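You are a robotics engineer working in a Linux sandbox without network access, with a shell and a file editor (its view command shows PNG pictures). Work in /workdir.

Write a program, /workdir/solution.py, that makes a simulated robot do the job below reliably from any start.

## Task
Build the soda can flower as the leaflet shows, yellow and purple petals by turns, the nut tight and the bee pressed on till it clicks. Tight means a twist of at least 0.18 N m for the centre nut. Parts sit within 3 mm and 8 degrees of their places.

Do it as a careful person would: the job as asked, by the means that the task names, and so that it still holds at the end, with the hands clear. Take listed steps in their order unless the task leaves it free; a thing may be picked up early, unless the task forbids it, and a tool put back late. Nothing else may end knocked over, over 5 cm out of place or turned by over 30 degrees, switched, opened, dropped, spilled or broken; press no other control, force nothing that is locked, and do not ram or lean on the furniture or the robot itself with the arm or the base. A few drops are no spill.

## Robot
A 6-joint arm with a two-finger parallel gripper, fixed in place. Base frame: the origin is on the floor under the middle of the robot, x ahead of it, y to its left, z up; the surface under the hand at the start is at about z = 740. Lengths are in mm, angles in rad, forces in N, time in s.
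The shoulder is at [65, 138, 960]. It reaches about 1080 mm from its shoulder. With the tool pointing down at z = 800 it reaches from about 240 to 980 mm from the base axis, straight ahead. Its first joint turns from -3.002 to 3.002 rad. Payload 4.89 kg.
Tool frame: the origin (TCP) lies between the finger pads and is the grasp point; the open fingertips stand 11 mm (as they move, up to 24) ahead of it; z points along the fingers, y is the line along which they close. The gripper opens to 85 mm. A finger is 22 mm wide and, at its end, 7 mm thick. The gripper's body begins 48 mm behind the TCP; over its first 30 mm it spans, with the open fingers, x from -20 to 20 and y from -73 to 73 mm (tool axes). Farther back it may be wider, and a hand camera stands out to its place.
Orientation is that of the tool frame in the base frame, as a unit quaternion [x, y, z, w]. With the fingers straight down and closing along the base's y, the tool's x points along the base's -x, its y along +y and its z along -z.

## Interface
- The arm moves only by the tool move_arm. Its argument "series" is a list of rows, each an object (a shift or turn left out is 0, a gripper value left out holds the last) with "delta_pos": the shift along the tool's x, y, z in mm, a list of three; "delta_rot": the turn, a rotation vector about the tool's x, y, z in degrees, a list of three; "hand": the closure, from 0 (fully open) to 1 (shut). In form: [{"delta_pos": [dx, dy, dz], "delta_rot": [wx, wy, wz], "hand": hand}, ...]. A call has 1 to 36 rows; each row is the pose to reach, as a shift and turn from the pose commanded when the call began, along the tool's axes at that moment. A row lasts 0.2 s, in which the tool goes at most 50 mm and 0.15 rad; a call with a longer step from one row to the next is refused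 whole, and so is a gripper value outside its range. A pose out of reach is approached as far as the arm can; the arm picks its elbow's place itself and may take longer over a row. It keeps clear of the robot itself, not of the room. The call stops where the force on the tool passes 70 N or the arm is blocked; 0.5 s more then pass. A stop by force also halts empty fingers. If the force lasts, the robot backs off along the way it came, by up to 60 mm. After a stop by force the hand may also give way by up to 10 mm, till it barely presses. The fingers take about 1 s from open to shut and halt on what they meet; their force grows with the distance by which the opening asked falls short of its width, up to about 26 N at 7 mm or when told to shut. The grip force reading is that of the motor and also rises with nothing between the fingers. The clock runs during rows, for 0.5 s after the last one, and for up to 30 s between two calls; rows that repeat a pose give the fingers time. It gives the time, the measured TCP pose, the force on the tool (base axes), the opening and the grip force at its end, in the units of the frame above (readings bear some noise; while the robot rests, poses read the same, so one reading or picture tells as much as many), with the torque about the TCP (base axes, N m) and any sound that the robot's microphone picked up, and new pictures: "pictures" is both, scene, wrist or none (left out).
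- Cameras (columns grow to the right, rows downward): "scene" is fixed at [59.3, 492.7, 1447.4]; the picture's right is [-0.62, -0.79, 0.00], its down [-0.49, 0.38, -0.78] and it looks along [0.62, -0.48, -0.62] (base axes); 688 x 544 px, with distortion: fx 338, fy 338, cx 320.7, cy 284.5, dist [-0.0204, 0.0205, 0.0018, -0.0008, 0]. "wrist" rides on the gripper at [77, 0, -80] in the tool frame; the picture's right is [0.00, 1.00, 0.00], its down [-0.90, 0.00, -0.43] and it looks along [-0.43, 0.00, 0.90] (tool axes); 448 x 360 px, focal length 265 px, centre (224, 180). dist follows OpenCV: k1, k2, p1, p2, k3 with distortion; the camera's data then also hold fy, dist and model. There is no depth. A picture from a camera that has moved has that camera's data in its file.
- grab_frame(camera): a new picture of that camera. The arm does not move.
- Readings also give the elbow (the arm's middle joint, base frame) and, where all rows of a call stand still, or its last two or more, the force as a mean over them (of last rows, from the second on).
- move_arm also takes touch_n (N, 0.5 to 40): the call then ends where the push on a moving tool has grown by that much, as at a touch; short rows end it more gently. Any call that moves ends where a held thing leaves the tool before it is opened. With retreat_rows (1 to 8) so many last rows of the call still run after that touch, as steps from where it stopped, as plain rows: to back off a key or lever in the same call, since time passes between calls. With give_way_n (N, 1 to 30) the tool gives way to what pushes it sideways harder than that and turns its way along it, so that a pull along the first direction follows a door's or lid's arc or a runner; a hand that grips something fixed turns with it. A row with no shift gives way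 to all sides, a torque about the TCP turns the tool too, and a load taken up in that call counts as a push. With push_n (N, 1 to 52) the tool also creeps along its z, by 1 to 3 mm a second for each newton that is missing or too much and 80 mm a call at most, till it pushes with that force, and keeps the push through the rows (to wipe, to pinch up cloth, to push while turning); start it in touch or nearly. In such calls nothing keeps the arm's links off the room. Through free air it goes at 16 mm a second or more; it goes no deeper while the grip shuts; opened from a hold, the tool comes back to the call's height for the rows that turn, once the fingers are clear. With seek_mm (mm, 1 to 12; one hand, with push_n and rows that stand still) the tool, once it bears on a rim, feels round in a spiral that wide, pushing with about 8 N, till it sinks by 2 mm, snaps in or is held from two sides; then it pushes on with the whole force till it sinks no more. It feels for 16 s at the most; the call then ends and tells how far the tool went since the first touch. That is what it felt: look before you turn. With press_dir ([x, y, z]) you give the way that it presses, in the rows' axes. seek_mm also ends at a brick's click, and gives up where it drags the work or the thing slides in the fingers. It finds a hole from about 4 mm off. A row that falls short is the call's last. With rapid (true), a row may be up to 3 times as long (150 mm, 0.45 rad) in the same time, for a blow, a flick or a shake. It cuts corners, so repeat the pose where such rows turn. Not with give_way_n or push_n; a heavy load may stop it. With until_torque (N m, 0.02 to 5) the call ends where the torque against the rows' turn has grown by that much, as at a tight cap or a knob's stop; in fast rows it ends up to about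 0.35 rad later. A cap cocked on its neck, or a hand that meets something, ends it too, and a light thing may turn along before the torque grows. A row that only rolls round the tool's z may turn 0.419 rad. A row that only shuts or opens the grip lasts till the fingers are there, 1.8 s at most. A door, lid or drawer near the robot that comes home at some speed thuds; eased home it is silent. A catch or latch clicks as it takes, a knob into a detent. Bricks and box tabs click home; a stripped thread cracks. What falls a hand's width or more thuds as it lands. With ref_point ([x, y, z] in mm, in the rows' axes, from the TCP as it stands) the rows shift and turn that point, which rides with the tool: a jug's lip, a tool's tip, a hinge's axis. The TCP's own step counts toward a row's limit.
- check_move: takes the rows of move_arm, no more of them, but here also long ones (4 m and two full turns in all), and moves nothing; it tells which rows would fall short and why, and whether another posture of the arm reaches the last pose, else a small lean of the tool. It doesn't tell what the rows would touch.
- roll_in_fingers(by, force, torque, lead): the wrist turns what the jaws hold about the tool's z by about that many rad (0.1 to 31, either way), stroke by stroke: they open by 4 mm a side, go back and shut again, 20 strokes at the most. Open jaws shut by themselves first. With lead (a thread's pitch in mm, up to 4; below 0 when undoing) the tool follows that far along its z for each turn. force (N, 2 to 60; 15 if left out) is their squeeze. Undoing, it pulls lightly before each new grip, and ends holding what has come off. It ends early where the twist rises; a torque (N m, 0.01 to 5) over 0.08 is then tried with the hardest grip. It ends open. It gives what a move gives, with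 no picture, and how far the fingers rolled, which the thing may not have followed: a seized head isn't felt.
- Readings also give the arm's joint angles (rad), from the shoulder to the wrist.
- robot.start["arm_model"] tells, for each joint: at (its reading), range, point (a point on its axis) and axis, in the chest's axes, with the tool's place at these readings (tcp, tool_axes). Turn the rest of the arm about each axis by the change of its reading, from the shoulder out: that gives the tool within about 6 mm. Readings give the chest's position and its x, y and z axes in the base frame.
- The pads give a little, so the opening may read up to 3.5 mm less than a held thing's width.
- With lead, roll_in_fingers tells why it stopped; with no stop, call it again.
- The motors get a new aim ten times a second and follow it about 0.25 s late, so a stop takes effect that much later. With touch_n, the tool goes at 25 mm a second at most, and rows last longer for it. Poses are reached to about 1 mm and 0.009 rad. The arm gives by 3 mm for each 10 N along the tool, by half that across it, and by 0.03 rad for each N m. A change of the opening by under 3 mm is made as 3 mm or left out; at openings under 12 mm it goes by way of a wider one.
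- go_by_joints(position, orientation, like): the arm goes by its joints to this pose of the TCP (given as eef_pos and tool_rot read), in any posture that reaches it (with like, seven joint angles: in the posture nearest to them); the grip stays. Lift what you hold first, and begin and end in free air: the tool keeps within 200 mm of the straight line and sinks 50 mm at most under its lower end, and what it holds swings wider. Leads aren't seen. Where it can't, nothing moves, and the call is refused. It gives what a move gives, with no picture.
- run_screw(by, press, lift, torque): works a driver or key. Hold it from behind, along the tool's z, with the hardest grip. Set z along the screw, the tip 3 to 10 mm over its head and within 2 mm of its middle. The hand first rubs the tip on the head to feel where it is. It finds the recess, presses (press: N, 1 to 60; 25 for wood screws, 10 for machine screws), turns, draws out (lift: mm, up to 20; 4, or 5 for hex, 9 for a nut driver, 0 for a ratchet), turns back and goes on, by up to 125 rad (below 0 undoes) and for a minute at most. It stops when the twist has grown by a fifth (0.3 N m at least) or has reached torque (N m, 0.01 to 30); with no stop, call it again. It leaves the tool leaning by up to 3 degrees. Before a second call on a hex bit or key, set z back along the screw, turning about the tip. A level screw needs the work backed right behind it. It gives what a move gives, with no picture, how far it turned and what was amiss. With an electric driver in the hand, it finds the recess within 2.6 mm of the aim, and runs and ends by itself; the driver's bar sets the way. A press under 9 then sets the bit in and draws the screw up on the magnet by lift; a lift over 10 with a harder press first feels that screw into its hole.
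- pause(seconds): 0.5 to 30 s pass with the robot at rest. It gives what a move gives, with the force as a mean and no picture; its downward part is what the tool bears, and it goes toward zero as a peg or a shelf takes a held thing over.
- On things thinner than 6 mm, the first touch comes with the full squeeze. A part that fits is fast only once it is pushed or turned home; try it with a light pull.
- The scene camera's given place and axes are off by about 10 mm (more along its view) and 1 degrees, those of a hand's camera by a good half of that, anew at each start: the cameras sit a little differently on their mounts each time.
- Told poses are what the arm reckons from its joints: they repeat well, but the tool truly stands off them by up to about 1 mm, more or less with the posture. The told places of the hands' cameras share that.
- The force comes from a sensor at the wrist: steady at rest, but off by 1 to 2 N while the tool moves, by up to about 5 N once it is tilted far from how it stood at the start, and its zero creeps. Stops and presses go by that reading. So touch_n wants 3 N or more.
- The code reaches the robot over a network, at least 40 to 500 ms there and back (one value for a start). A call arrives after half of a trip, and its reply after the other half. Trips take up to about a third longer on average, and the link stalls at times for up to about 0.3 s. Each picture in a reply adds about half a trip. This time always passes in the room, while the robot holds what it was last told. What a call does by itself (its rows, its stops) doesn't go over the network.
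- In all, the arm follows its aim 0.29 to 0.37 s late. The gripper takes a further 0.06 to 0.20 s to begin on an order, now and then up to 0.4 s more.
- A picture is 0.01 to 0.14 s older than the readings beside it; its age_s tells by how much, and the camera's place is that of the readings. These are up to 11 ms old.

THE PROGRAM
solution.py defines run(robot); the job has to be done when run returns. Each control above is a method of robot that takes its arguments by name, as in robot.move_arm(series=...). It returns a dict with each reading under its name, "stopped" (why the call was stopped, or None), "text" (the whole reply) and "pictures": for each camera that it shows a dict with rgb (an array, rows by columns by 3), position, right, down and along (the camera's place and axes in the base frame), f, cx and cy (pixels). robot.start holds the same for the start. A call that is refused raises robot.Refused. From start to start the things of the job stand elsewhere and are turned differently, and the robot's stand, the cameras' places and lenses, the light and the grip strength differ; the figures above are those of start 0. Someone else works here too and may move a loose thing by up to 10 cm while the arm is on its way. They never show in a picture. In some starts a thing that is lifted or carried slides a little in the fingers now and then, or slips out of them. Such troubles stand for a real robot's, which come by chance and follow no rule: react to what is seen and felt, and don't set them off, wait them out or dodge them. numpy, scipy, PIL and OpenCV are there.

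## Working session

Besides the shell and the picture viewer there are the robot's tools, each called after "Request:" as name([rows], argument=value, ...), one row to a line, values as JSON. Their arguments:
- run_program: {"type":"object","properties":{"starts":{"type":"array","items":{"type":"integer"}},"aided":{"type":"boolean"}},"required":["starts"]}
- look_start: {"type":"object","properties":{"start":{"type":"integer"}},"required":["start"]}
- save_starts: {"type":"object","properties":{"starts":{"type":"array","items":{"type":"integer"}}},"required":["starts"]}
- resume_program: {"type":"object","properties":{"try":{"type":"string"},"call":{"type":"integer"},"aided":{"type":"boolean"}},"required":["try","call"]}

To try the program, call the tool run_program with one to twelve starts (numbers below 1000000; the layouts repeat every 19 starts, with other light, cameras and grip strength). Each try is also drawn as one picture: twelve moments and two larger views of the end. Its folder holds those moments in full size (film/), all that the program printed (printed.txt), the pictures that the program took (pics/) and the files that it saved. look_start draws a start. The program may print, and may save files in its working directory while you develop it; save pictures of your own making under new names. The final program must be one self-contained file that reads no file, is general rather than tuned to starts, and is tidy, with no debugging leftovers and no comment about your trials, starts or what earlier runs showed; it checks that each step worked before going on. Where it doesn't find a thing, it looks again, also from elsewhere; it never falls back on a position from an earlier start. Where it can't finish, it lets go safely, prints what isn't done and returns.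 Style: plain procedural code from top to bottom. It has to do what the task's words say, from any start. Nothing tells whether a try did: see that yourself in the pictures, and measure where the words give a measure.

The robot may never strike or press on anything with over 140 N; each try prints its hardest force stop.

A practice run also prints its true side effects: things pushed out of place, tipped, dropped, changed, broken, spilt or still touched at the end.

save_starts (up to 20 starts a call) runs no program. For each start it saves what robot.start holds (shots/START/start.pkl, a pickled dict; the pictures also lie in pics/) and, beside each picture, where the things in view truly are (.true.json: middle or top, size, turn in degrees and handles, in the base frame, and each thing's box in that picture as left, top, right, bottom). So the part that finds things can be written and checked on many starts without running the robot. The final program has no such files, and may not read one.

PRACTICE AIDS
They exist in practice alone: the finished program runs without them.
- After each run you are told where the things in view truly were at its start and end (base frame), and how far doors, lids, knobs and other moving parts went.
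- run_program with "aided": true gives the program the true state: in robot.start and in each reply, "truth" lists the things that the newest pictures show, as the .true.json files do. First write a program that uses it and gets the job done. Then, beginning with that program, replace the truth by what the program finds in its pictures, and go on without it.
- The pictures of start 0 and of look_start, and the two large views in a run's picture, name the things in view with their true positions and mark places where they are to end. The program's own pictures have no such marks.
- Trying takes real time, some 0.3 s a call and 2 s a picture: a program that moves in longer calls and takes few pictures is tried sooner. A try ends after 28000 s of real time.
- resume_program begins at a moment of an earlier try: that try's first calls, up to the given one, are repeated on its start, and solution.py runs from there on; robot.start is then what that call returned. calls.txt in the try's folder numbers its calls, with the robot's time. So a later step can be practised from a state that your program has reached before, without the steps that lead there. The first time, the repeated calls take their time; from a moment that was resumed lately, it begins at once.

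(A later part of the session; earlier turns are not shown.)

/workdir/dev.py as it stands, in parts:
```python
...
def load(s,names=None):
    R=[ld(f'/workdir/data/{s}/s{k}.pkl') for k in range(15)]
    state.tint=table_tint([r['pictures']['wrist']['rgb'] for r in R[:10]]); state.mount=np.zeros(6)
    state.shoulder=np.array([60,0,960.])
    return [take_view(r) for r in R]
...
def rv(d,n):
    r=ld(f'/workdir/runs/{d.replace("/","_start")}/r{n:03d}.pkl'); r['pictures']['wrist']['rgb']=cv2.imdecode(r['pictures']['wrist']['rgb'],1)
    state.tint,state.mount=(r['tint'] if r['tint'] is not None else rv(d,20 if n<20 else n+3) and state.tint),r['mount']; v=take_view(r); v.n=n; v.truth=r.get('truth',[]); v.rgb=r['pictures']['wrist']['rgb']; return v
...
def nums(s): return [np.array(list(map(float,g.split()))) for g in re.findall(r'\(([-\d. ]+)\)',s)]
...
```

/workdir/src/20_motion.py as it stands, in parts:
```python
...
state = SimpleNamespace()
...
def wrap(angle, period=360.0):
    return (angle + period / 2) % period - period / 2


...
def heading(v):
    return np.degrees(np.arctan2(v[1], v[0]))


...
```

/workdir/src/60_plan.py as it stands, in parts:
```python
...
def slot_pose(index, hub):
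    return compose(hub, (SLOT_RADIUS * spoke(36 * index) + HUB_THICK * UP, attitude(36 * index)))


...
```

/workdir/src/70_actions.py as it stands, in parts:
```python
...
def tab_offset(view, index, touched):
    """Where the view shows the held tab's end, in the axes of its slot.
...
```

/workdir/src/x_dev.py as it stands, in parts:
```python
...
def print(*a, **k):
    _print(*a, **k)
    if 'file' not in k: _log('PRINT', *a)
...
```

```bash
cd /workdir && cat > t70.py <<'EOF'
from dev import *
import os
for S in (0,8,12,13,29,44,53):
    d='061/%d'%S; L=open(f'runs/061_start{S}/log.txt').read().split('\n'); recs=pickle.load(open(f'runs/061_start{S}/rec.pkl','rb'))
    V=[i for i,l in enumerate(L) if l.startswith('VARIANT')]
    for rec,i in zip(recs,V):
        if 'A2' not in rec: continue
        n=int(L[i+1].split()[0][1:]); vin=rv(d,n); va=rv(d,rec['A2'])
        up=next(l for l in L[i:] if 'POLL up' in l); pr=next(l for l in L[i:] if l.startswith('PROBE'))
        c,res=nums(pr)[:2]
        state.built,state.stand=rec['built'],rec['stand']; state.load=SimpleNamespace(kind=rec['kind'],held=rec['held'])
        oa=tab_offset(va,rec['index'],rec['touched']); oi=tab_offset(vin,rec['index'],rec['touched'])
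        axes=slot_pose(rec['index'],rec['hub'])[1]; yaw=heading(axes[:,0])
        new=[(int(y),int(z),int(t)) for y,z,t in re.findall(r'[yp](-?\d+):(\d+)/(\d+)',up) if abs(wrap(int(y)-yaw))<15]
        dv=(vin.p-va.p)@axes
        Rrel=axes.T@vin.R@rec['held'][1]; e=Rotation.from_matrix(Rrel).as_euler('ZYX',degrees=True)
        print(S,rec['index'],rec['kind'][0],'+' if rec['held'][1][0,1]>0 else '-','hover r,t %.2f %.2f'%tuple(oa[:2]-c),'moved %.2f %.2f'%tuple(dv[:2]),'sum r %.2f'%(oa[0]-c[0]+dv[0]),'above seat %.2f'%(vin.p[2]-rec['touched']+40.8+11.7),'ypr',np.round(e,1),'heldz %.1f x %.2f y %.2f'%(rec['held'][0][2],rec['held'][0][0],rec['held'][0][1]),new)
EOF
python3 t70.py
```

```text
0 0 y + hover r,t 0.14 -0.08 moved -0.01 0.14 sum r 0.13 above seat 0.80 ypr [ 0.2 -0.2 -0. ] heldz 33.2 x 0.16 y 0.15 [(40, 895, 1)]
0 4 y + hover r,t -0.13 -0.03 moved -0.01 -0.10 sum r -0.13 above seat 1.00 ypr [-0.2  0.  -0.1] heldz 32.4 x -0.06 y 0.02 [(-177, 895, 1)]
0 8 y + hover r,t -0.13 -0.16 moved 0.25 -0.20 sum r 0.11 above seat 0.60 ypr [ 0.1 -0.1 -0. ] heldz 32.7 x -0.34 y 0.12 [(-32, 895, 2)]
0 2 y + hover r,t -0.02 -0.10 moved 0.13 0.06 sum r 0.11 above seat 0.60 ypr [-0.1  0.2 -0.2] heldz 32.5 x -0.01 y 0.06 [(114, 894, 5)]
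0 6 y - hover r,t -0.12 0.18 moved -0.25 -0.77 sum r -0.37 above seat 0.90 ypr [-0.  -0.3  0.3] heldz 32.8 x 0.36 y -0.15 [(-103, 895, 1)]
0 7 p - hover r,t 0.17 -0.07 moved -0.18 0.08 sum r -0.02 above seat 0.90 ypr [-0.3  0.1  0.1] heldz 32.8 x -0.47 y -0.10 []
8 6 y - hover r,t 0.15 0.09 moved -0.22 -0.23 sum r -0.07 above seat 1.50 ypr [-0.3  0.4 -0.1] heldz 32.5 x -0.41 y 0.06 [(-118, 894, 5)]
8 0 y + hover r,t 0.16 -0.08 moved 0.09 -0.04 sum r 0.25 above seat 1.20 ypr [-0.2  0.2 -0. ] heldz 32.1 x -0.34 y 0.05 [(27, 894, 5)]
8 2 y + hover r,t 0.16 0.14 moved -0.10 0.02 sum r 0.06 above seat 1.50 ypr [-0.1  0.3 -0.2] heldz 32.8 x -0.33 y 0.01 [(98, 894, 5)]
8 4 y + hover r,t -0.05 0.06 moved -0.05 -0.31 sum r -0.10 above seat 1.10 ypr [ 0.1 -0.2 -0.2] heldz 32.9 x -0.21 y 0.01 [(170, 894, 5)]
8 8 y - hover r,t 0.16 -0.04 moved 0.07 0.07 sum r 0.23 above seat 0.30 ypr [-0.4  0.1 -0. ] heldz 32.5 x 0.33 y 0.06 [(-47, 895, 1)]
8 9 p + hover r,t -0.04 0.02 moved 0.28 0.15 sum r 0.24 above seat 0.80 ypr [-0.4  0.3  0.1] heldz 32.9 x -0.48 y 0.13 []
8 3 p + hover r,t -0.09 0.11 moved 0.14 0.00 sum r 0.05 above seat 0.70 ypr [ 0.4  0.1 -0.4] heldz 32.4 x -0.20 y 0.03 []
8 7 p - hover r,t 0.00 -0.15 moved -0.30 0.04 sum r -0.30 above seat 1.30 ypr [0.2 0.  0.1] heldz 32.4 x -0.03 y 0.06 []
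12 2 y + hover r,t -0.06 -0.20 moved 0.24 -0.16 sum r 0.17 above seat 0.70 ypr [ 0.2 -0.3  0.2] heldz 32.8 x 0.21 y 0.10 [(78, 895, 1)]
12 8 y - hover r,t 0.04 0.05 moved 0.22 0.01 sum r 0.27 above seat 0.70 ypr [-0.1 -0.   0. ] heldz 32.6 x 0.28 y -0.14 [(-67, 895, 1)]
12 6 y - hover r,t -0.14 0.11 moved 0.07 -0.07 sum r -0.06 above seat 1.20 ypr [0.1 0.1 0.2] heldz 32.7 x 0.32 y 0.03 [(-138, 895, 2)]
12 0 y - hover r,t 0.12 0.11 moved 0.29 -0.13 sum r 0.41 above seat 1.10 ypr [-0.1  0.3  0.2] heldz 32.6 x 0.15 y -0.06 [(5, 895, 1)]
12 4 y - hover r,t -0.12 0.01 moved 0.26 0.15 sum r 0.14 above seat 0.90 ypr [-0.2  0.  -0.2] heldz 32.5 x -0.05 y -0.34 [(149, 895, 1)]
12 9 p - hover r,t -0.06 0.09 moved -0.02 0.22 sum r -0.08 above seat 0.45 ypr [-0.2 -0.1  0.1] heldz 32.5 x -0.20 y -0.10 []
12 5 p - hover r,t -0.17 0.14 moved 0.19 -0.12 sum r 0.02 above seat 1.20 ypr [ 0.1  0.1 -0.2] heldz 33.1 x -0.31 y -0.03 []
12 1 p - hover r,t 0.19 -0.19 moved 0.00 0.00 sum r 0.19 above seat 0.90 ypr [ 0.1 -0.  -0. ] heldz 32.7 x 0.42 y -0.20 [(41, 895, 1)]
12 7 p - hover r,t -0.01 0.04 moved -0.08 -0.12 sum r -0.09 above seat 0.60 ypr [-0.  -0.2  0.1] heldz 32.9 x 0.66 y -0.03 [(-104, 895, 2)]
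12 3 p + hover r,t -0.08 -0.18 moved 0.02 -0.22 sum r -0.06 above seat 0.70 ypr [ 0.   0.2 -0.1] heldz 33.1 x -0.04 y 0.10 []
13 0 y + hover r,t -0.04 -0.17 moved 0.26 -0.15 sum r 0.22 above seat 0.80 ypr [-0.1  0.1  0. ] heldz 32.8 x 0.18 y 0.14 [(29, 895, 1)]
13 4 y + hover r,t 0.07 0.10 moved 0.01 -0.10 sum r 0.08 above seat 1.20 ypr [-0.2  0.1  0. ] heldz 33.0 x -0.35 y -0.14 [(173, 895, 1)]
13 8 y - hover r,t -0.05 0.15 moved 0.00 0.14 sum r -0.05 above seat 0.40 ypr [ 0.2 -0.1 -0. ] heldz 32.5 x 0.01 y -0.12 [(-44, 895, 1)]
13 6 y - hover r,t 0.16 0.03 moved -0.09 -0.04 sum r 0.07 above seat 0.90 ypr [ 0.  -0.1 -0.1] heldz 33.4 x -0.51 y 0.05 [(-114, 895, 1)]
13 2 y - hover r,t 0.06 0.04 moved 0.10 -0.02 sum r 0.16 above seat 0.30 ypr [ 0.2 -0.   0. ] heldz 32.6 x 0.07 y -0.20 [(101, 895, 1)]
13 7 p - hover r,t 0.15 -0.02 moved -0.04 -0.20 sum r 0.11 above seat 1.20 ypr [-0.2  0.2  0.4] heldz 33.1 x -0.26 y -0.07 []
13 3 p - hover r,t 0.12 0.16 moved -0.21 0.08 sum r -0.08 above seat 1.40 ypr [ 0.  -0.1 -0.2] heldz 32.3 x 0.14 y -0.10 [(138, 895, 1)]
13 9 p - hover r,t -0.07 -0.01 moved 0.13 -0.29 sum r 0.06 above seat 0.90 ypr [0.2 0.5 0.1] heldz 32.7 x -0.10 y -0.04 [(-6, 895, 1)]
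13 1 p + hover r,t 0.11 0.14 moved -0.13 0.05 sum r -0.02 above seat -0.10 ypr [-0.  0. -0.] heldz 33.0 x 0.60 y 0.07 []
13 5 p + hover r,t -0.04 0.02 moved -0.12 0.19 sum r -0.16 above seat 0.60 ypr [ 0.   0.2 -0.3] heldz 33.4 x -1.59 y 0.08 [(-150, 895, 1)]
29 2 y + hover r,t -0.09 0.10 moved 0.00 0.00 sum r -0.09 above seat 1.00 ypr [ 0.   0.1 -0.1] heldz 32.9 x -0.29 y 0.07 [(109, 895, 1)]
29 8 y + hover r,t -0.16 -0.09 moved -0.16 0.38 sum r -0.31 above seat 1.20 ypr [-0.2  0.3 -0. ] heldz 32.8 x 0.13 y 0.28 [(-36, 895, 2)]
29 4 y + hover r,t 0.07 0.02 moved -0.10 -0.10 sum r -0.03 above seat 0.75 ypr [-0.3  0.1 -0. ] heldz 32.4 x 0.27 y 0.03 [(180, 895, 1)]
29 6 y - hover r,t 0.15 -0.10 moved -0.19 0.26 sum r -0.04 above seat 0.40 ypr [ 0.  -0.  -0.1] heldz 32.8 x -0.53 y -0.06 [(-109, 895, 1)]
29 0 y - hover r,t -0.22 -0.11 moved -0.02 0.14 sum r -0.25 above seat 1.50 ypr [ 0.  -0.  -0.2] heldz 32.2 x 0.47 y -0.18 [(35, 895, 1)]
44 0 y + hover r,t -0.18 -0.06 moved 0.09 0.05 sum r -0.09 above seat 1.20 ypr [-0.2  0.2 -0. ] heldz 32.3 x -0.08 y 0.02 [(60, 895, 1)]
44 6 y + hover r,t 0.17 -0.11 moved 0.10 -0.01 sum r 0.27 above seat 0.80 ypr [-0.  -0.1  0.3] heldz 32.9 x 0.01 y 0.24 [(-85, 895, 1)]
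44 4 y - hover r,t 0.16 0.09 moved -0.11 0.26 sum r 0.05 above seat 1.00 ypr [-0.4 -0.2 -0.1] heldz 33.1 x 0.24 y -0.07 [(-158, 894, 5)]
44 8 y - hover r,t 0.10 -0.07 moved 0.29 0.90 sum r 0.39 above seat 0.90 ypr [ 0.4  0.1 -0. ] heldz 32.7 x -0.27 y -0.19 [(-14, 895, 1)]
44 2 y - hover r,t -0.10 0.17 moved -0.14 -0.01 sum r -0.24 above seat 1.10 ypr [ 0.   0.1 -0. ] heldz 32.5 x 0.01 y -0.37 [(131, 895, 1)]
44 9 p + hover r,t 0.20 -0.00 moved -0.05 0.13 sum r 0.15 above seat 0.80 ypr [-0.3 -0.5 -0.2] heldz 32.2 x 0.50 y 0.16 []
44 5 p - hover r,t 0.09 -0.08 moved 0.05 -0.09 sum r 0.14 above seat 0.90 ypr [-0.1  0.1 -0.2] heldz 32.9 x 0.08 y 0.03 []
44 3 p - hover r,t 0.06 0.01 moved -0.19 -0.05 sum r -0.14 above seat 1.00 ypr [ 0.2  0.  -0. ] heldz 32.5 x -0.24 y 0.03 [(165, 895, 2)]
44 1 p + hover r,t 0.10 -0.09 moved 0.21 0.19 sum r 0.32 above seat 0.80 ypr [ 0.   0.2 -0.1] heldz 32.4 x 0.05 y -0.02 [(94, 895, 2)]
44 7 p + hover r,t -0.03 0.01 moved 0.11 0.30 sum r 0.08 above seat 1.50 ypr [ 0.4 -0.1  0.1] heldz 34.9 x 3.88 y 0.14 []
53 0 y + hover r,t -0.07 -0.07 moved -0.08 0.06 sum r -0.15 above seat 1.20 ypr [-0.   0.4 -0.2] heldz 32.5 x -0.76 y 0.09 [(36, 894, 5)]
53 4 y + hover r,t -0.15 0.16 moved -0.00 -0.20 sum r -0.15 above seat 1.50 ypr [-0.  -0.2  0.2] heldz 32.6 x -0.60 y 0.01 [(180, 894, 5)]
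53 8 y - hover r,t -0.02 0.11 moved -0.06 0.08 sum r -0.08 above seat 0.80 ypr [-0.2 -0.1 -0.1] heldz 32.3 x 0.07 y -0.31 [(-37, 895, 1)]
53 6 y - hover r,t -0.22 -0.06 moved -0.04 -0.22 sum r -0.25 above seat 1.20 ypr [-0.1  0.3  0.2] heldz 32.9 x -0.30 y -0.01 [(-108, 895, 2)]
53 2 y + hover r,t -0.15 -0.07 moved -0.25 -0.13 sum r -0.40 above seat 1.30 ypr [0.2 0.3 0.1] heldz 32.7 x 0.13 y -0.04 [(108, 895, 1)]
53 7 p - hover r,t 0.11 -0.13 moved -0.06 0.13 sum r 0.05 above seat 1.40 ypr [ 0.3  0.  -0.3] heldz 33.2 x -0.63 y -0.12 [(-72, 894, 5)]
53 1 p + hover r,t -0.14 -0.07 moved -0.19 0.25 sum r -0.33 above seat 1.10 ypr [-0.3  0.1  0. ] heldz 32.5 x 0.25 y -0.03 []
53 5 p - hover r,t -0.05 -0.10 moved -0.22 0.04 sum r -0.27 above seat 1.20 ypr [-0.3  0.1  0.4] heldz 32.6 x -0.71 y 0.06 [(-144, 895, 1)]
53 9 p - hover r,t -0.16 0.13 moved -0.10 -0.10 sum r -0.26 above seat 0.80 ypr [ 0.1  0.2 -0.4] heldz 32.5 x -0.35 y -0.02 [(1, 895, 2)]
```

```bash
cd /workdir; tail -32 runs/061_start29/log.txt | cut -c1-200; echo; tail -28 runs/061_start53/log.txt | cut -c1-200; echo; grep -n "PRINT" runs/061_start*/log.txt | cut -c1-160
```

```text
   fit74 share 0.95 (803.2 125.5 759.3)(-19.7 3.1 -0.6) moved (0.2 -0.8 1.4) (-1.0 0.0 -0.4)
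  recheck 0.97 truth purple p (847.0 154.0 761.0) yaw -20.0 tilt 3
    #471 878s move T (805.6 125.4 791.7) (70 1 3) F (0.5 0.6 0.6) g 18.0  
    #472 880s move  (805.6 125.4 791.7) (70 1 3) F (0.8 0.7 0.5) g 12.8  
    #473 882s move  (805.9 125.2 808.4) (70 1 3) F (0.5 0.8 -0.4) g 12.8  
    #474 883s move  (805.9 125.2 838.0) (70 1 3) F (0.7 0.1 0.2) g 12.8  
 set_petal
    #475 887s move  (884.4 -213.1 988.2) (17 -0 -0) F (0.0 0.9 1.1) g 12.8  
    #476 888s move  (884.4 -213.0 988.1) (17 -0 -0) F (0.5 0.8 0.9) g 12.8 PIC 
  held before (0.4 0.0 32.4)(-90.0 -0.2 0.0)
  held after  (0.3 0.0 32.3)(-89.8 -0.2 -0.2) 0.73 0.73
    #477 889s move  (838.0 -207.3 988.1) (17 -0 -0) F (1.4 0.3 0.2) g 12.8  
    #478 890s move  (838.1 -207.2 988.0) (17 -0 -0) F (0.9 0.4 0.0) g 12.8 PIC 
  held after  (0.2 -0.0 32.3)(-89.7 -0.2 0.0) 0.80 0.80
    #479 893s move  (888.5 -155.5 971.2) (17 -0 0) F (0.5 0.7 0.5) g 12.8  
    #480 894s move  (888.6 -155.5 971.1) (17 -0 0) F (0.7 0.9 0.3) g 12.8 PIC 
  held after  (0.2 -0.0 32.3)(-89.7 -0.2 0.0) 0.76 0.80
  track True (854.6 -118.8 879.3)(34.5 0.0 0.0) truth slotted  (854.0 -119.0 892.0) yaw -73.0 tilt 0
    #481 895s move  (846.4 -167.4 970.9) (16 0 0) F (0.5 0.2 -0.3) g 12.8  
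    #482 896s move  (846.5 -167.3 970.7) (16 0 0) F (0.9 0.1 -0.7) g 12.8 PIC 
  held after  (0.2 -0.0 32.3)(-89.7 -0.2 0.0) 0.30 0.80
  track True (854.7 -118.8 879.4)(34.6 0.0 0.0) truth slotted  (854.0 -119.0 892.0) yaw -73.0 tilt 0
    #483 898s move  (867.2 -160.9 987.9) (16 -0 0) F (-0.6 0.9 0.0) g 12.8  
    #484 898s move  (867.2 -161.0 988.0) (16 -0 0) F (0.2 1.1 0.0) g 12.8 PIC 
  held after  (0.2 -0.0 32.3)(-89.7 -0.2 0.0) 0.55 0.80
  track True (854.6 -119.0 879.3)(34.5 0.0 0.0) truth slotted  (854.0 -119.0 892.0) yaw -73.0 tilt 0
    #485 900s move  (855.1 -118.9 986.1) (16 0 0) F (0.9 0.0 0.3) g 12.8  
    #486 902s move T (854.8 -119.0 977.2) (16 -0 0) F (0.2 0.6 4.6) g 12.8  
PRINT Setback: the stem is not where it was
PRINT Not done from the purple on: end of experiment
    #487 904s move  (854.8 -119.1 1004.6) (16 -0 0) F (1.1 0.4 0.2) g 12.8  
    #488 906s move  (855.1 -119.1 1060.0) (16 -0 0) F (0.2 0.6 -0.4) g 12.8  

    #698 1501s move  (812.1 -91.9 932.7) (90 1 0) F (0.6 -0.1 0.9) g 12.8  
    #699 1502s move  (812.2 -92.0 930.7) (90 1 0) F (0.7 0.4 0.9) g 12.8  
    #700 1504s move  (812.1 -92.0 929.1) (90 1 0) F (0.8 0.2 0.8) g 12.8  
    #701 1505s move  (812.2 -92.1 926.9) (90 1 0) F (0.8 0.5 1.4) g 12.8  
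VARIANT 0 s9 (-0.28 -0.79 -10.64) -
    #702 1507s move  (812.2 -92.1 926.9) (90 1 0) F (0.7 0.7 0.9) g 12.8 PIC 
   POLL in 1506.7 y109:895/1 y-107:895/1 y-35:895/1 y-179:894/5 y37:894/5 p0:897/1 p-143:895/1 p-71:894/5 [([768.0, -92.0, 892.0], -71.0, 0)]
 let_go
    #703 1508s move  (812.2 -92.1 926.9) (90 1 0) F (0.5 0.4 1.0) g 18.8  
    #704 1511s move  (812.0 -92.0 957.7) (90 1 0) F (0.5 -0.2 0.3) g 18.8 PIC 
   POLL up 1510.6 y109:895/1 y-107:895/1 y-35:895/1 y-179:894/5 y37:894/5 p1:895/2 p-143:895/1 p-71:894/5 [([768.0, -93.0, 892.0], -71.0, 0)]
PROBE 9 purple (0.12 -0.60) (-0.35 -0.35 -0.68 -0.93 -0.27 0.51 0.55 -0.07 -0.32) 1115515 1115515 1115515 2215525 1115515 11155215
 find_flower
    #705 1516s move  (760.9 -79.7 984.7) (-60 -6 0) F (1.4 0.1 0.5) g 85.2 PIC 
    #706 1520s move  (757.5 -101.1 984.7) (40 -6 -0) F (0.5 0.8 0.2) g 85.2 PIC 
  track True (768.5 -92.3 878.9)(37.0 0.0 0.0) truth slotted  (768.0 -93.0 892.0) yaw -71.0 tilt 0
  slots ypy.ypypyp
   POLL wait 1520.3 y109:895/1 y-107:895/1 y-35:895/1 y-179:894/5 y37:894/5 p1:895/2 p-143:895/1 p-71:894/5 [([768.0, -93.0, 892.0], -71.0, 0)]
STEP 3 purple #706
 pick purple (730.7 68.4 759.7)(-13.0 3.2 0.8)
    #707 1523s move  (758.4 -1.0 936.4) (80 -6 -0) F (0.2 0.1 0.4) g 85.2 PIC 
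    #708 1530s move  (738.7 80.0 852.2) (-103 -9 -3) F (0.3 0.0 1.0) g 60.4 PIC 
   fit86 share 0.66 (731.0 68.6 760.8)(-14.2 4.3 0.5) moved (0.3 0.2 1.1) (-0.0 1.1 -1.2)
   fit87 share 0.70 (731.1 69.6 761.8)(-15.1 5.3 0.8) moved (-1.5 1.6 1.1) (0.6 0.7 -1.4)
PRINT Setback: the purple is not where it was
PRINT Not done from the purple on: end of experiment
    #709 1532s move  (741.9 84.2 881.2) (-103 -9 -3) F (0.4 -0.1 0.4) g 60.4  
    #710 1534s move  (741.7 84.7 1060.2) (-103 0 0) F (0.7 0.0 0.3) g 60.4  

runs/061_start0/log.txt:271:PRINT Setback: the hub is not where it was
runs/061_start0/log.txt:946:PRINT Setback: no yellow is in sight
runs/061_start0/log.txt:947:PRINT Not done from the yellow on: end of experiment
runs/061_start12/log.txt:1465:PRINT The flower is built.
runs/061_start13/log.txt:1471:PRINT The flower is built.
runs/061_start24/log.txt:109:PRINT Setback: the leaves slipped out of the fingers
runs/061_start24/log.txt:205:PRINT Setback: the leaves cannot be gripped where it lies
runs/061_start24/log.txt:234:PRINT Setback: the leaves cannot be gripped where it lies
runs/061_start24/log.txt:263:PRINT Setback: the leaves cannot be gripped where it lies
runs/061_start24/log.txt:292:PRINT Setback: the leaves cannot be gripped where it lies
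runs/061_start24/log.txt:293:PRINT Not done from the leaves on: the leaves cannot be gripped where it lies
runs/061_start29/log.txt:865:PRINT Setback: the stem is not where it was
runs/061_start29/log.txt:866:PRINT Not done from the purple on: end of experiment
runs/061_start44/log.txt:1386:PRINT The flower is built.
runs/061_start53/log.txt:261:PRINT Setback: the hub is not where it was
runs/061_start53/log.txt:1262:PRINT Setback: the purple is not where it was
runs/061_start53/log.txt:1263:PRINT Not done from the purple on: end of experiment
runs/061_start8/log.txt:143:PRINT Setback: the leaves is not where it was
runs/061_start8/log.txt:1117:PRINT Setback: no yellow is in sight
runs/061_start8/log.txt:1118:PRINT Not done from the yellow on: end of experiment
```

```bash
cd /workdir && grep -v "^   fit" runs/061_start24/log.txt | awk '/STEP leaves/{f=1} f' | grep -v "PIC $" | cut -c1-230 | head -70
```

```text
STEP leaves68 leaves #54
 pick leaves (782.8 -336.4 740.0)(8.3 0.0 0.0)
  recheck 0.99 truth collar w (784.0 -336.0 747.0) yaw -172.0 tilt 0
    #56 140s move  (783.0 -336.9 828.7) (8 0 0) F (-0.4 0.1 0.5) g 34.0  
  recheck 0.98 truth collar w (784.0 -336.0 747.0) yaw -172.0 tilt 0
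    #58 143s move T (783.2 -336.9 767.8) (8 -0 -0) F (-0.4 0.4 0.7) g 34.0  
    #59 145s move  (783.2 -336.9 767.7) (8 -0 -0) F (-0.6 0.4 0.5) g 18.0  
    #60 147s move  (783.1 -336.9 783.9) (8 -0 -0) F (0.0 0.3 0.3) g 18.0  
    #61 148s move  (783.2 -336.8 813.7) (8 -0 -0) F (0.1 0.8 0.1) g 18.0  
 thread
    #62 151s move  (799.7 -137.9 983.9) (4 0 -0) F (-0.1 1.0 0.4) g 0.0  stopped in row 10: the held thing left the tool; the commanded pose is now the measured one heard: thud
PRINT Setback: the leaves slipped out of the fingers
 recover
    #63 153s move  (799.3 -138.1 1013.9) (4 0 -0) F (-0.2 0.6 0.2) g 0.0  
    #64 154s move  (799.4 -138.2 1059.7) (4 -0 0) F (-0.3 0.2 0.5) g 0.0  
  stock hub(731 -216 740)1.00 spa(725 -388 740)1.00 spa(946 -364 740)0.94 lea(432 -147 740)0.98 lea(797 -235 740)0.73 cal(683 -480 740)0.99 dom(568 -375 740)0.94 nut(531 -59 740)0.93 bee(545 -130 740)0.80 yel(513 25 752)0.97 yel(4
 look_closer
  closer missing []
 find_flower
  track True (745.5 -55.8 740.0) truth stem sta (746.0 -55.0 837.0) yaw 93.0 tilt 0
STEP leaves68 leaves #81
 pick leaves (431.6 -147.4 740.1)(39.1 0.0 0.0)
  recheck 0.98 truth collar w (432.0 -147.0 747.0) yaw 39.0 tilt 0
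    #83 203s move  (431.3 -147.6 828.5) (39 -0 0) F (-0.3 0.0 0.5) g 34.0  
  recheck 0.98 truth collar w (432.0 -147.0 747.0) yaw 39.0 tilt 0
    #85 206s move T (431.6 -147.6 767.8) (39 0 -0) F (-0.3 0.6 0.8) g 33.6  
    #86 208s move  (431.6 -147.6 767.9) (39 0 -0) F (-0.2 0.7 0.6) g 18.0  
    #87 210s move  (431.7 -147.7 784.5) (39 0 -0) F (-0.3 -0.2 -0.2) g 18.0  
    #88 211s move  (431.8 -147.5 814.2) (39 0 -0) F (0.1 0.5 0.0) g 18.0  
 thread
    #89 215s move  (807.3 -54.8 983.8) (2 0 0) F (-0.6 0.5 0.8) g 18.0  
  held before (-0.1 0.0 27.8)(-0.1 -0.3 0.1)
  held after  (-0.2 0.0 28.0)(-0.1 -0.4 0.1) 0.92 0.92
  track True (743.8 -56.2 740.0) truth stem sta (746.0 -55.0 837.0) yaw 93.0 tilt 0
  stem (0.0 0.0 194.0)
    #91 218s move  (744.2 -56.8 976.7) (2 0 0) F (0.5 0.4 0.2) g 18.0  
    #92 219s move  (743.6 -57.0 970.6) (2 0 0) F (-0.1 0.3 0.7) g 18.0  
    #93 221s move  (743.6 -56.8 965.0) (2 0 0) F (-0.3 0.1 0.9) g 18.0  
    #94 224s move  (743.7 -56.5 964.2) (2 0 0) F (0.3 0.2 0.8) g 18.0  
    #95 226s move  (744.1 -56.3 964.3) (2 0 0) F (-0.1 0.6 0.9) g 18.0  
    #96 227s move T (744.5 -55.9 956.4) (2 0 -0) F (3.2 0.5 -0.5) g 18.0  
    #97 231s move T (744.7 -56.1 896.7) (2 0 -0) F (1.2 0.5 -0.8) g 18.0  stopped in row 15: the force on the tool changed by as much as was asked; the commanded pose now lies on the r
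 let_go
    #98 232s move  (743.7 -55.7 896.5) (2 0 -0) F (-0.3 0.1 -0.2) g 30.0  
STEP spacer80 spacer #99
 pick spacer (724.6 -388.2 740.0)(0.0 0.0 0.0)
  recheck 1.00 truth bamboo s (725.0 -388.0 748.0) yaw -31.0 tilt 0
    #101 241s move  (724.7 -388.6 828.6) (-36 0 0) F (-0.2 0.3 0.8) g 34.0  
  recheck 0.99 truth bamboo s (725.0 -388.0 748.0) yaw -31.0 tilt 0
    #103 244s move T (724.8 -388.5 769.5) (-36 -0 -0) F (-0.4 0.4 0.6) g 34.0  
    #104 246s move  (724.8 -388.5 769.5) (-36 -0 -0) F (-0.4 0.2 0.6) g 16.8  
    #105 248s move  (725.0 -388.4 785.5) (-36 -0 -0) F (0.1 -0.4 0.2) g 16.8  
    #106 250s move  (724.3 -388.0 815.1) (-36 -0 -0) F (-0.4 0.1 0.2) g 16.8  
 thread
    #107 253s move  (782.2 -62.6 985.4) (-10 -0 0) F (0.0 0.2 0.2) g 16.8  
  held before (0.0 0.0 29.5)(36.3 -0.1 0.2)
  held after  (0.1 -0.0 29.7)(36.3 0.5 0.6) 0.79 0.78
  track True (745.7 -55.6 740.0) truth stem sta (746.0 -55.0 837.0) yaw 93.0 tilt 0
  stem (-0.0 0.0 194.0)
    #109 255s move  (744.8 -55.4 977.2) (-10 -1 -1) F (-0.3 0.0 0.4) g 16.8  
    #110 256s move  (744.8 -55.4 972.1) (-10 -1 -1) F (-0.7 -0.1 0.5) g 16.8  
    #111 258s move  (744.8 -55.0 966.2) (-10 -1 -1) F (-0.4 0.0 1.0) g 16.8  
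    #112 261s move  (745.6 -55.4 966.3) (-10 -1 -1) F (-0.4 -0.1 0.4) g 16.8  
    #113 262s move T (745.9 -55.4 957.9) (-10 -1 -1) F (-0.2 0.3 0.6) g 16.8  
    #114 266s move T (745.6 -55.3 892.0) (-10 -1 0) F (-0.5 -0.3 0.6) g 16.8  
 let_go
    #115 267s move  (745.6 -55.2 892.0) (-10 -1 0) F (-0.6 -0.1 0.7) g 28.8  
STEP leaves96 leaves #116
 pick leaves (796.9 -235.1 740.0)(67.2 0.0 0.0)
PRINT Setback: the leaves cannot be gripped where it lies
```

```bash
cd /workdir && cat show.py; python3 show.py 061/53 2 2 707 708; grep -n -B12 "PRINT Setback: the hub is not" runs/061_start0/log.txt runs/061_start53/log.txt | cut -c1-200; grep -n -B12 "PRINT Setback: the leaves is not" runs/061_start8/log.txt | cut -c1-200
```

```text
import sys,glob,pickle,numpy as np,cv2
from tl import sheet
# show.py run ncol scale n1 n2 ... [--box x0 y0 x1 y1] [--plain]
a=sys.argv[1:]; box=None; plain='--plain' in a
if plain: a.remove('--plain')
if '--box' in a: i=a.index('--box'); box=list(map(int,a[i+1:i+5])); del a[i:i+5]
d=glob.glob('runs/'+a[0].replace('/','_start'))[0]; ncol=int(a[1]); s=float(a[2]); ims=[]
for n in map(int,a[3:]):
    r=pickle.load(open(f'{d}/r{n:03d}.pkl','rb')); im=cv2.imdecode(r['pictures']['wrist']['rgb'],1)
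    x0,y0,x1,y1=box or (0,0,448,360)
    im=cv2.resize(im[y0:y1,x0:x1],None,fx=s,fy=s,interpolation=cv2.INTER_CUBIC if s>1 else cv2.INTER_AREA)
    if not plain:
        for f in sorted(glob.glob(f'{d}/f{n:03d}_*.pkl'))+sorted(glob.glob(f'{d}/f{n+1:03d}_*.pkl')):
            for m,px in pickle.load(open(f,'rb')):
                if m==n:
                    for u,v in (px-[x0,y0]+.5)*s-.5: cv2.circle(im,(int(round(u)),int(round(v))),1,(255,0,0),-1)
    ims.append(im)
sheet(ims,ncol,'v/a.png',1,False,a[3:])
runs/061_start0/log.txt-259-    #138 272s move  (643.0 -7.5 968.8) (-45 -0 -0) F (0.1 0.1 0.2) g 16.8  
runs/061_start0/log.txt-260-    #139 274s move  (642.7 -7.4 969.3) (-45 -0 -0) F (0.1 0.3 0.1) g 16.8  
runs/061_start0/log.txt-261-    #140 276s move T (642.7 -7.2 960.8) (-45 -0 -0) F (0.3 0.2 0.1) g 16.8  
runs/061_start0/log.txt-262-    #141 279s move T (643.0 -7.3 898.0) (-45 -0 -0) F (-0.3 0.3 0.1) g 16.8  
runs/061_start0/log.txt-263- let_go
runs/061_start0/log.txt-264-    #142 281s move  (643.0 -7.3 897.9) (-44 -0 -0) F (0.0 0.0 0.4) g 30.0  
runs/061_start0/log.txt-265-    #143 283s move  (642.5 -6.8 969.1) (-44 -0 -0) F (0.0 0.0 -0.4) g 30.0 PIC 
runs/061_start0/log.txt-266-STEP hub hub #143
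runs/061_start0/log.txt-267- pick hub (498.5 -240.6 740.0)(25.1 0.0 0.0)
runs/061_start0/log.txt-268-    #144 287s move  (497.8 -239.7 839.6) (-47 0 -0) F (0.2 -0.1 0.5) g 42.0 PIC 
runs/061_start0/log.txt-269-   fit43 share 0.06 (497.5 -240.0 740.0)(23.6 0.0 0.0) moved (-1.0 0.6 -0.0) (0.0 0.0 -1.5)
runs/061_start0/log.txt-270-   fit44 share 0.10 (497.4 -246.4 739.7)(24.9 0.0 0.0) moved (1.0 0.0 0.0) (0.0 0.0 2.9)
runs/061_start0/log.txt:271:PRINT Setback: the hub is not where it was
--
runs/061_start53/log.txt-249-    #133 313s move  (768.4 -90.5 970.4) (-32 -0 0) F (0.3 0.1 0.0) g 16.8  
runs/061_start53/log.txt-250-    #134 315s move  (768.1 -90.7 969.7) (-32 -0 0) F (-0.2 -0.1 0.2) g 16.8  
runs/061_start53/log.txt-251-    #135 317s move T (768.1 -91.1 962.0) (-32 -1 0) F (0.8 -1.7 0.2) g 16.8  
runs/061_start53/log.txt-252-    #136 320s move T (768.3 -91.1 899.5) (-32 -0 -0) F (1.0 -3.2 1.9) g 16.8  
runs/061_start53/log.txt-253- let_go
runs/061_start53/log.txt-254-    #137 322s move  (768.0 -90.3 899.5) (-32 -0 -0) F (-0.1 0.1 0.5) g 30.0  
runs/061_start53/log.txt-255-    #138 325s move  (768.1 -90.1 969.0) (-32 -0 -0) F (0.0 0.2 0.2) g 30.0 PIC 
runs/061_start53/log.txt-256-STEP hub hub #138
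runs/061_start53/log.txt-257- pick hub (742.1 -333.2 740.0)(11.4 0.0 0.0)
runs/061_start53/log.txt-258-    #139 329s move  (742.0 -333.1 839.2) (-37 -0 0) F (0.6 0.0 0.4) g 42.0 PIC 
runs/061_start53/log.txt-259-   fit41 share 0.06 (742.3 -334.6 740.0)(13.0 0.0 0.0) moved (0.2 -1.4 -0.0) (0.0 0.0 1.6)
runs/061_start53/log.txt-260-   fit42 share 0.11 (736.1 -338.5 739.8)(7.0 0.0 0.0) moved (-0.5 -1.3 -0.0) (0.0 0.0 0.9)
runs/061_start53/log.txt:261:PRINT Setback: the hub is not where it was
131-    #73 161s move  (654.3 -148.8 966.4) (-21 -0 -0) F (-0.1 0.5 0.7) g 16.7  
132-    #74 163s move  (654.0 -149.1 966.7) (-21 -0 -0) F (0.0 0.8 0.3) g 16.7  
133-    #75 165s move T (654.6 -149.5 958.1) (-21 -0 -0) F (0.6 -0.5 0.7) g 16.7  
134-    #76 168s move T (654.3 -149.3 892.1) (-20 -0 0) F (0.0 0.2 0.2) g 15.7  
135- let_go
136-    #77 170s move  (654.4 -149.4 892.1) (-20 0 0) F (-0.6 0.6 0.0) g 28.8  
137-    #78 173s move  (653.6 -149.5 969.5) (-20 0 0) F (-0.1 0.4 -0.8) g 28.8 PIC 
138-STEP leaves96 leaves #78
139- pick leaves (791.9 -525.9 739.9)(17.5 0.0 0.0)
140-    #79 177s move  (792.2 -526.0 826.8) (17 -0 0) F (-0.2 0.4 -0.4) g 34.0 PIC 
141-   fit19 share 0.00 (791.5 -525.5 739.9)(16.7 0.0 0.0) moved (-0.3 0.4 0.0) (0.0 0.0 -0.8)
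142-   fit20 share 0.00 (794.5 -529.5 740.0)(20.3 0.0 0.0) moved (0.0 0.0 0.0) (0.0 0.0 0.0)
143:PRINT Setback: the leaves is not where it was
```

View /workdir/v/a.png

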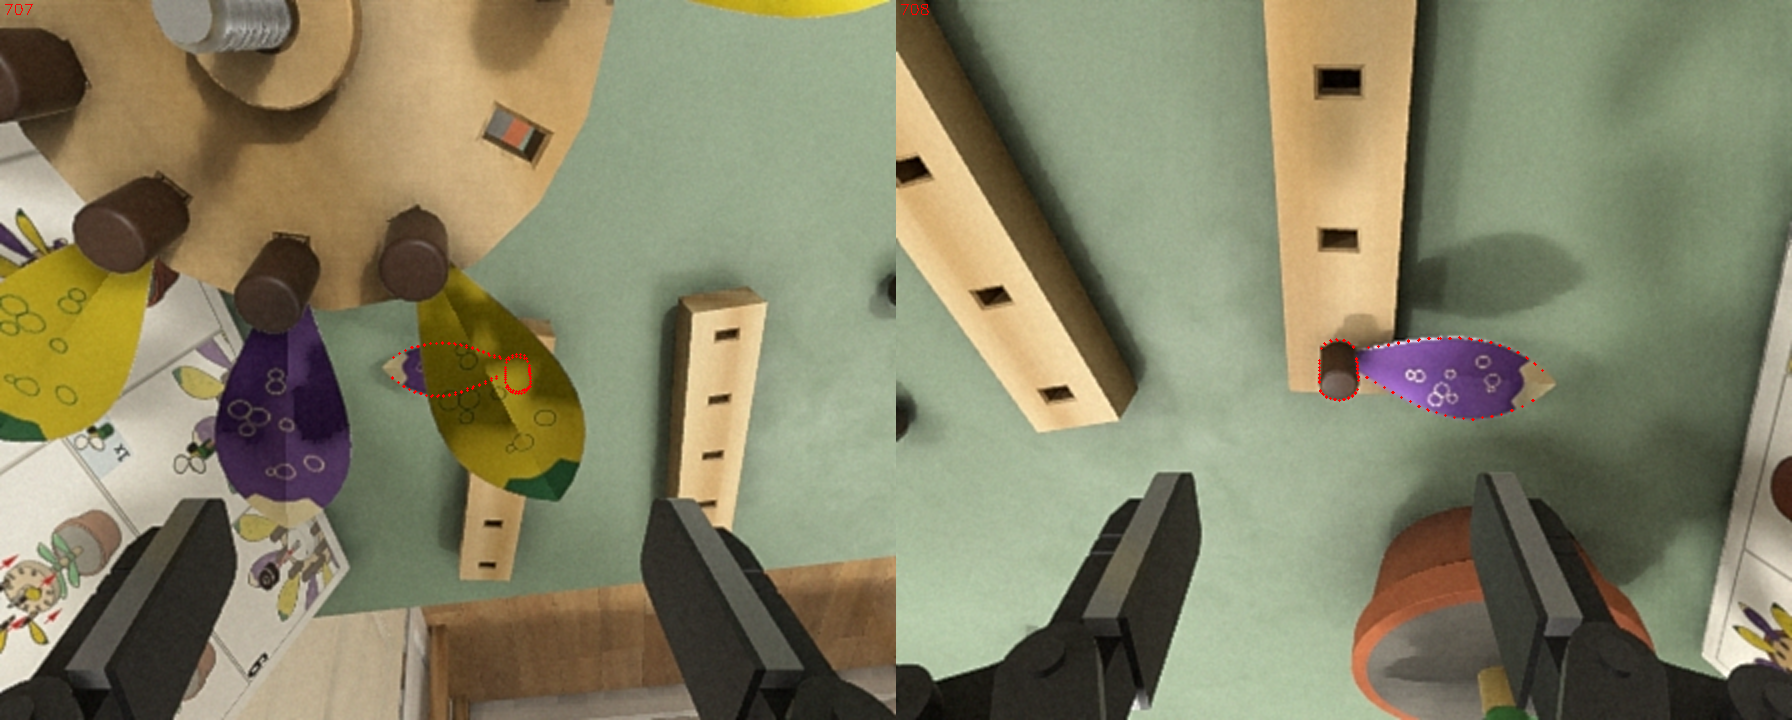

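```bash
cd /workdir && for f in runs/0[1-6]*/log.txt; do grep -n -B3 "left the tool" $f | grep -E "#" | tail -4 | awk -v f=$f '{print f, $0}' | cut -c1-150 | tail -2; done | head -70; grep -h "has slipped in\|did not come along" runs/0[1-6]*/log.txt | sort | uniq -c
```

```text
runs/018_start6/log.txt 602-    #301 646s move  (413.0 176.7 825.8) (121 22 0) F (-0.7 -0.7 -0.2) g 12.8  
runs/018_start6/log.txt 604:    #302 649s move  (500.9 58.6 1010.3) (111 13 -2) F (-0.5 -0.6 0.0) g 0.0 PIC stopped in row 10: the held thing left the
runs/022_start1/log.txt 166-    #91 205s move  (843.4 -376.3 813.8) (-98 0 -0) F (-0.1 0.8 -0.5) g 18.0  
runs/022_start1/log.txt 168:    #92 208s move  (828.6 -251.1 984.1) (-66 -0 -0) F (0.0 0.1 0.7) g 0.0 PIC stopped in row 10: the held thing left the t
runs/022_start16/log.txt 794-    #397 905s move  (519.6 -509.9 812.4) (-60 0 0) F (0.4 -0.9 -1.0) g 52.0  
runs/022_start16/log.txt 796:    #398 906s move  (520.5 -510.3 823.2) (-60 0 0) F (0.1 -0.9 -0.4) g 47.5 PIC stopped in row 1: the held thing left the
runs/022_start6/log.txt 253-    #141 287s move  (431.5 -451.9 814.8) (-60 0 0) F (0.0 -0.3 -0.5) g 16.8  
runs/022_start6/log.txt 255:    #142 289s move  (596.1 -284.5 926.7) (-36 0 -0) F (-0.6 -0.8 -0.2) g 0.0 PIC stopped in row 6: the held thing left the
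runs/023_start20/log.txt 489-    #223 502s move  (530.3 333.9 781.4) (-145 22 3) F (0.7 1.2 -1.8) g 12.8  
runs/023_start20/log.txt 490:    #224 504s move  (525.2 331.4 796.8) (-145 22 3) F (1.1 0.7 -2.1) g 0.0  stopped in row 5: the held thing left the too
runs/023_start21/log.txt 284-    #149 317s move  (849.7 -566.3 820.2) (-48 -20 -0) F (0.1 -0.2 -0.2) g 16.8  
runs/023_start21/log.txt 286:    #150 318s move  (831.5 -400.3 900.7) (-45 -20 -0) F (0.2 -0.3 -0.1) g 0.0 PIC stopped in row 5: the held thing left t
runs/023_start22/log.txt 1136-    #481 1063s move  (432.2 -246.2 766.8) (-48 0 -0) F (0.1 -0.3 1.4) g 26.0  
runs/023_start22/log.txt 1137:    #482 1065s move  (432.2 -246.1 782.3) (-48 0 -0) F (-0.3 -0.1 1.0) g 0.0  stopped in row 5: the held thing left the 
runs/023_start26/log.txt 918-    #398 876s move  (586.8 -292.7 769.4) (-36 -0 0) F (-1.4 -0.4 3.1) g 51.2  
runs/023_start26/log.txt 919:    #399 877s move  (586.5 -292.3 779.3) (-36 0 -0) F (-0.6 0.3 -0.3) g 48.0  stopped in row 4: the held thing left the t
runs/023_start32/log.txt 788-    #333 744s move  (812.4 295.0 827.6) (-5 12 1) F (0.7 -1.8 0.4) g 12.8  
runs/023_start32/log.txt 790:    #334 746s move  (803.4 291.8 968.9) (-5 12 1) F (0.1 -0.8 0.7) g 0.0 PIC stopped in row 4: the held thing left the to
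runs/023_start36/log.txt 571-    #252 547s move  (566.0 160.3 825.6) (150 22 -0) F (-0.7 1.2 -1.2) g 12.8  
runs/023_start36/log.txt 573:    #253 551s move  (622.5 58.6 1010.2) (68 2 -15) F (-0.8 0.8 -0.9) g 0.0  stopped in row 18: the held thing left the to
runs/025_start46/log.txt 619-    #324 633s move  (700.7 -156.8 1059.8) (-8 1 -0) F (0.7 0.1 0.4) g 12.7  
runs/025_start46/log.txt 621:    #325 636s move  (407.6 -500.5 829.2) (-59 22 1) F (1.7 0.2 0.6) g 0.0  stopped in row 12: the held thing left the too
runs/033_start9/log.txt 108-    #65 218s move  (442.4 -212.4 881.0) (-31 -10 48) F (2.3 0.1 -1.1) g 12.5  
runs/033_start9/log.txt 109:    #66 220s move  (416.2 -314.6 881.1) (-58 27 57) F (2.4 0.6 -0.7) g 0.0  stopped in row 8: the held thing left the tool
runs/061_start24/log.txt 106-    #61 148s move  (783.2 -336.8 813.7) (8 -0 -0) F (0.1 0.8 0.1) g 18.0  
runs/061_start24/log.txt 108:    #62 151s move  (799.7 -137.9 983.9) (4 0 -0) F (-0.1 1.0 0.4) g 0.0  stopped in row 10: the held thing left the tool;
```

```bash
cd /workdir && for f in runs/035*/log.txt runs/038*/log.txt runs/033*/log.txt runs/034*/log.txt; do echo "$f: $(grep PRINT $f | sed 's/PRINT //; s/Setback: //' | uniq -c | awk '{$1=$1};1' | tr '\n' ';' | cut -c1-420)"; done
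```

```text
runs/035_start39/log.txt: 1 The flower is built.;
runs/035_start41/log.txt: 1 no yellow is in sight;1 the petal on its side is not where it was;1 the arm found no way through;1 the fingers met something at the petal on its side;1 The flower is built.;
runs/035_start43/log.txt: 1 The flower is built.;
runs/035_start45/log.txt: 5 no yellow is in sight;1 Not done from the yellow on: no yellow is in sight;
runs/035_start47/log.txt: 5 no yellow is in sight;1 Not done from the yellow on: no yellow is in sight;
runs/035_start48/log.txt: 1 the spacer is not where it was;4 the leaves cannot be gripped where it lies;1 Not done from the leaves on: the leaves cannot be gripped where it lies;
runs/035_start49/log.txt: 1 the spacer is not where it was;1 The flower is built.;
runs/035_start52/log.txt: 4 the petal on its side is not where it was;1 Not done from the spacer on: the petal on its side is not where it was;
runs/035_start53/log.txt: 1 The flower is built.;
runs/035_start54/log.txt: 1 The flower is built.;
runs/035_start55/log.txt: 1 no yellow is in sight;4 the petal on its side is not where it was;1 Not done from the yellow on: the petal on its side is not where it was;
runs/035_start56/log.txt: 1 no yellow is in sight;4 the petal on its side is not where it was;1 Not done from the yellow on: the petal on its side is not where it was;
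runs/038_start0/log.txt: 1 Not done from the purple on: end of experiment;
runs/038_start12/log.txt: 1 the flower is not where it was;1 Not done from the purple on: end of experiment;
runs/038_start13/log.txt: 1 the leaves is not where it was;1 Not done from the purple on: end of experiment;
runs/038_start24/log.txt: 1 Not done from the purple on: end of experiment;
runs/038_start29/log.txt: 1 Not done from the purple on: end of experiment;
runs/038_start31/log.txt: 1 Not done from the purple on: end of experiment;
runs/038_start4/log.txt: 1 Not done from the purple on: end of experiment;
runs/038_start44/log.txt: 1 the leaves is not where it was;1 the yellow petal has slid in the fingers;1 Not done from the purple on: end of experiment;
runs/038_start53/log.txt: 1 Not done from the purple on: end of experiment;
runs/038_start8/log.txt: 1 the flower is not where it was;4 the purple is not where it was;1 Not done from the purple on: the purple is not where it was;
runs/033_start11/log.txt: 4 the arm stopped on its way;1 Not done from the spacer on: the arm stopped on its way;1 The hand is not clear: the arm stopped on its way;
runs/033_start14/log.txt: 4 the arm stopped on its way;1 Not done from the spacer on: the arm stopped on its way;
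runs/033_start18/log.txt: 1 Not done from the spacer on: test over;
runs/033_start9/log.txt: 1 the fingers missed the petal on its side;1 the petal on its side slipped out of the fingers;1 Not done from the spacer on: test over;
runs/034*/log.txt: grep: runs/034*/log.txt: No such file or directory
```

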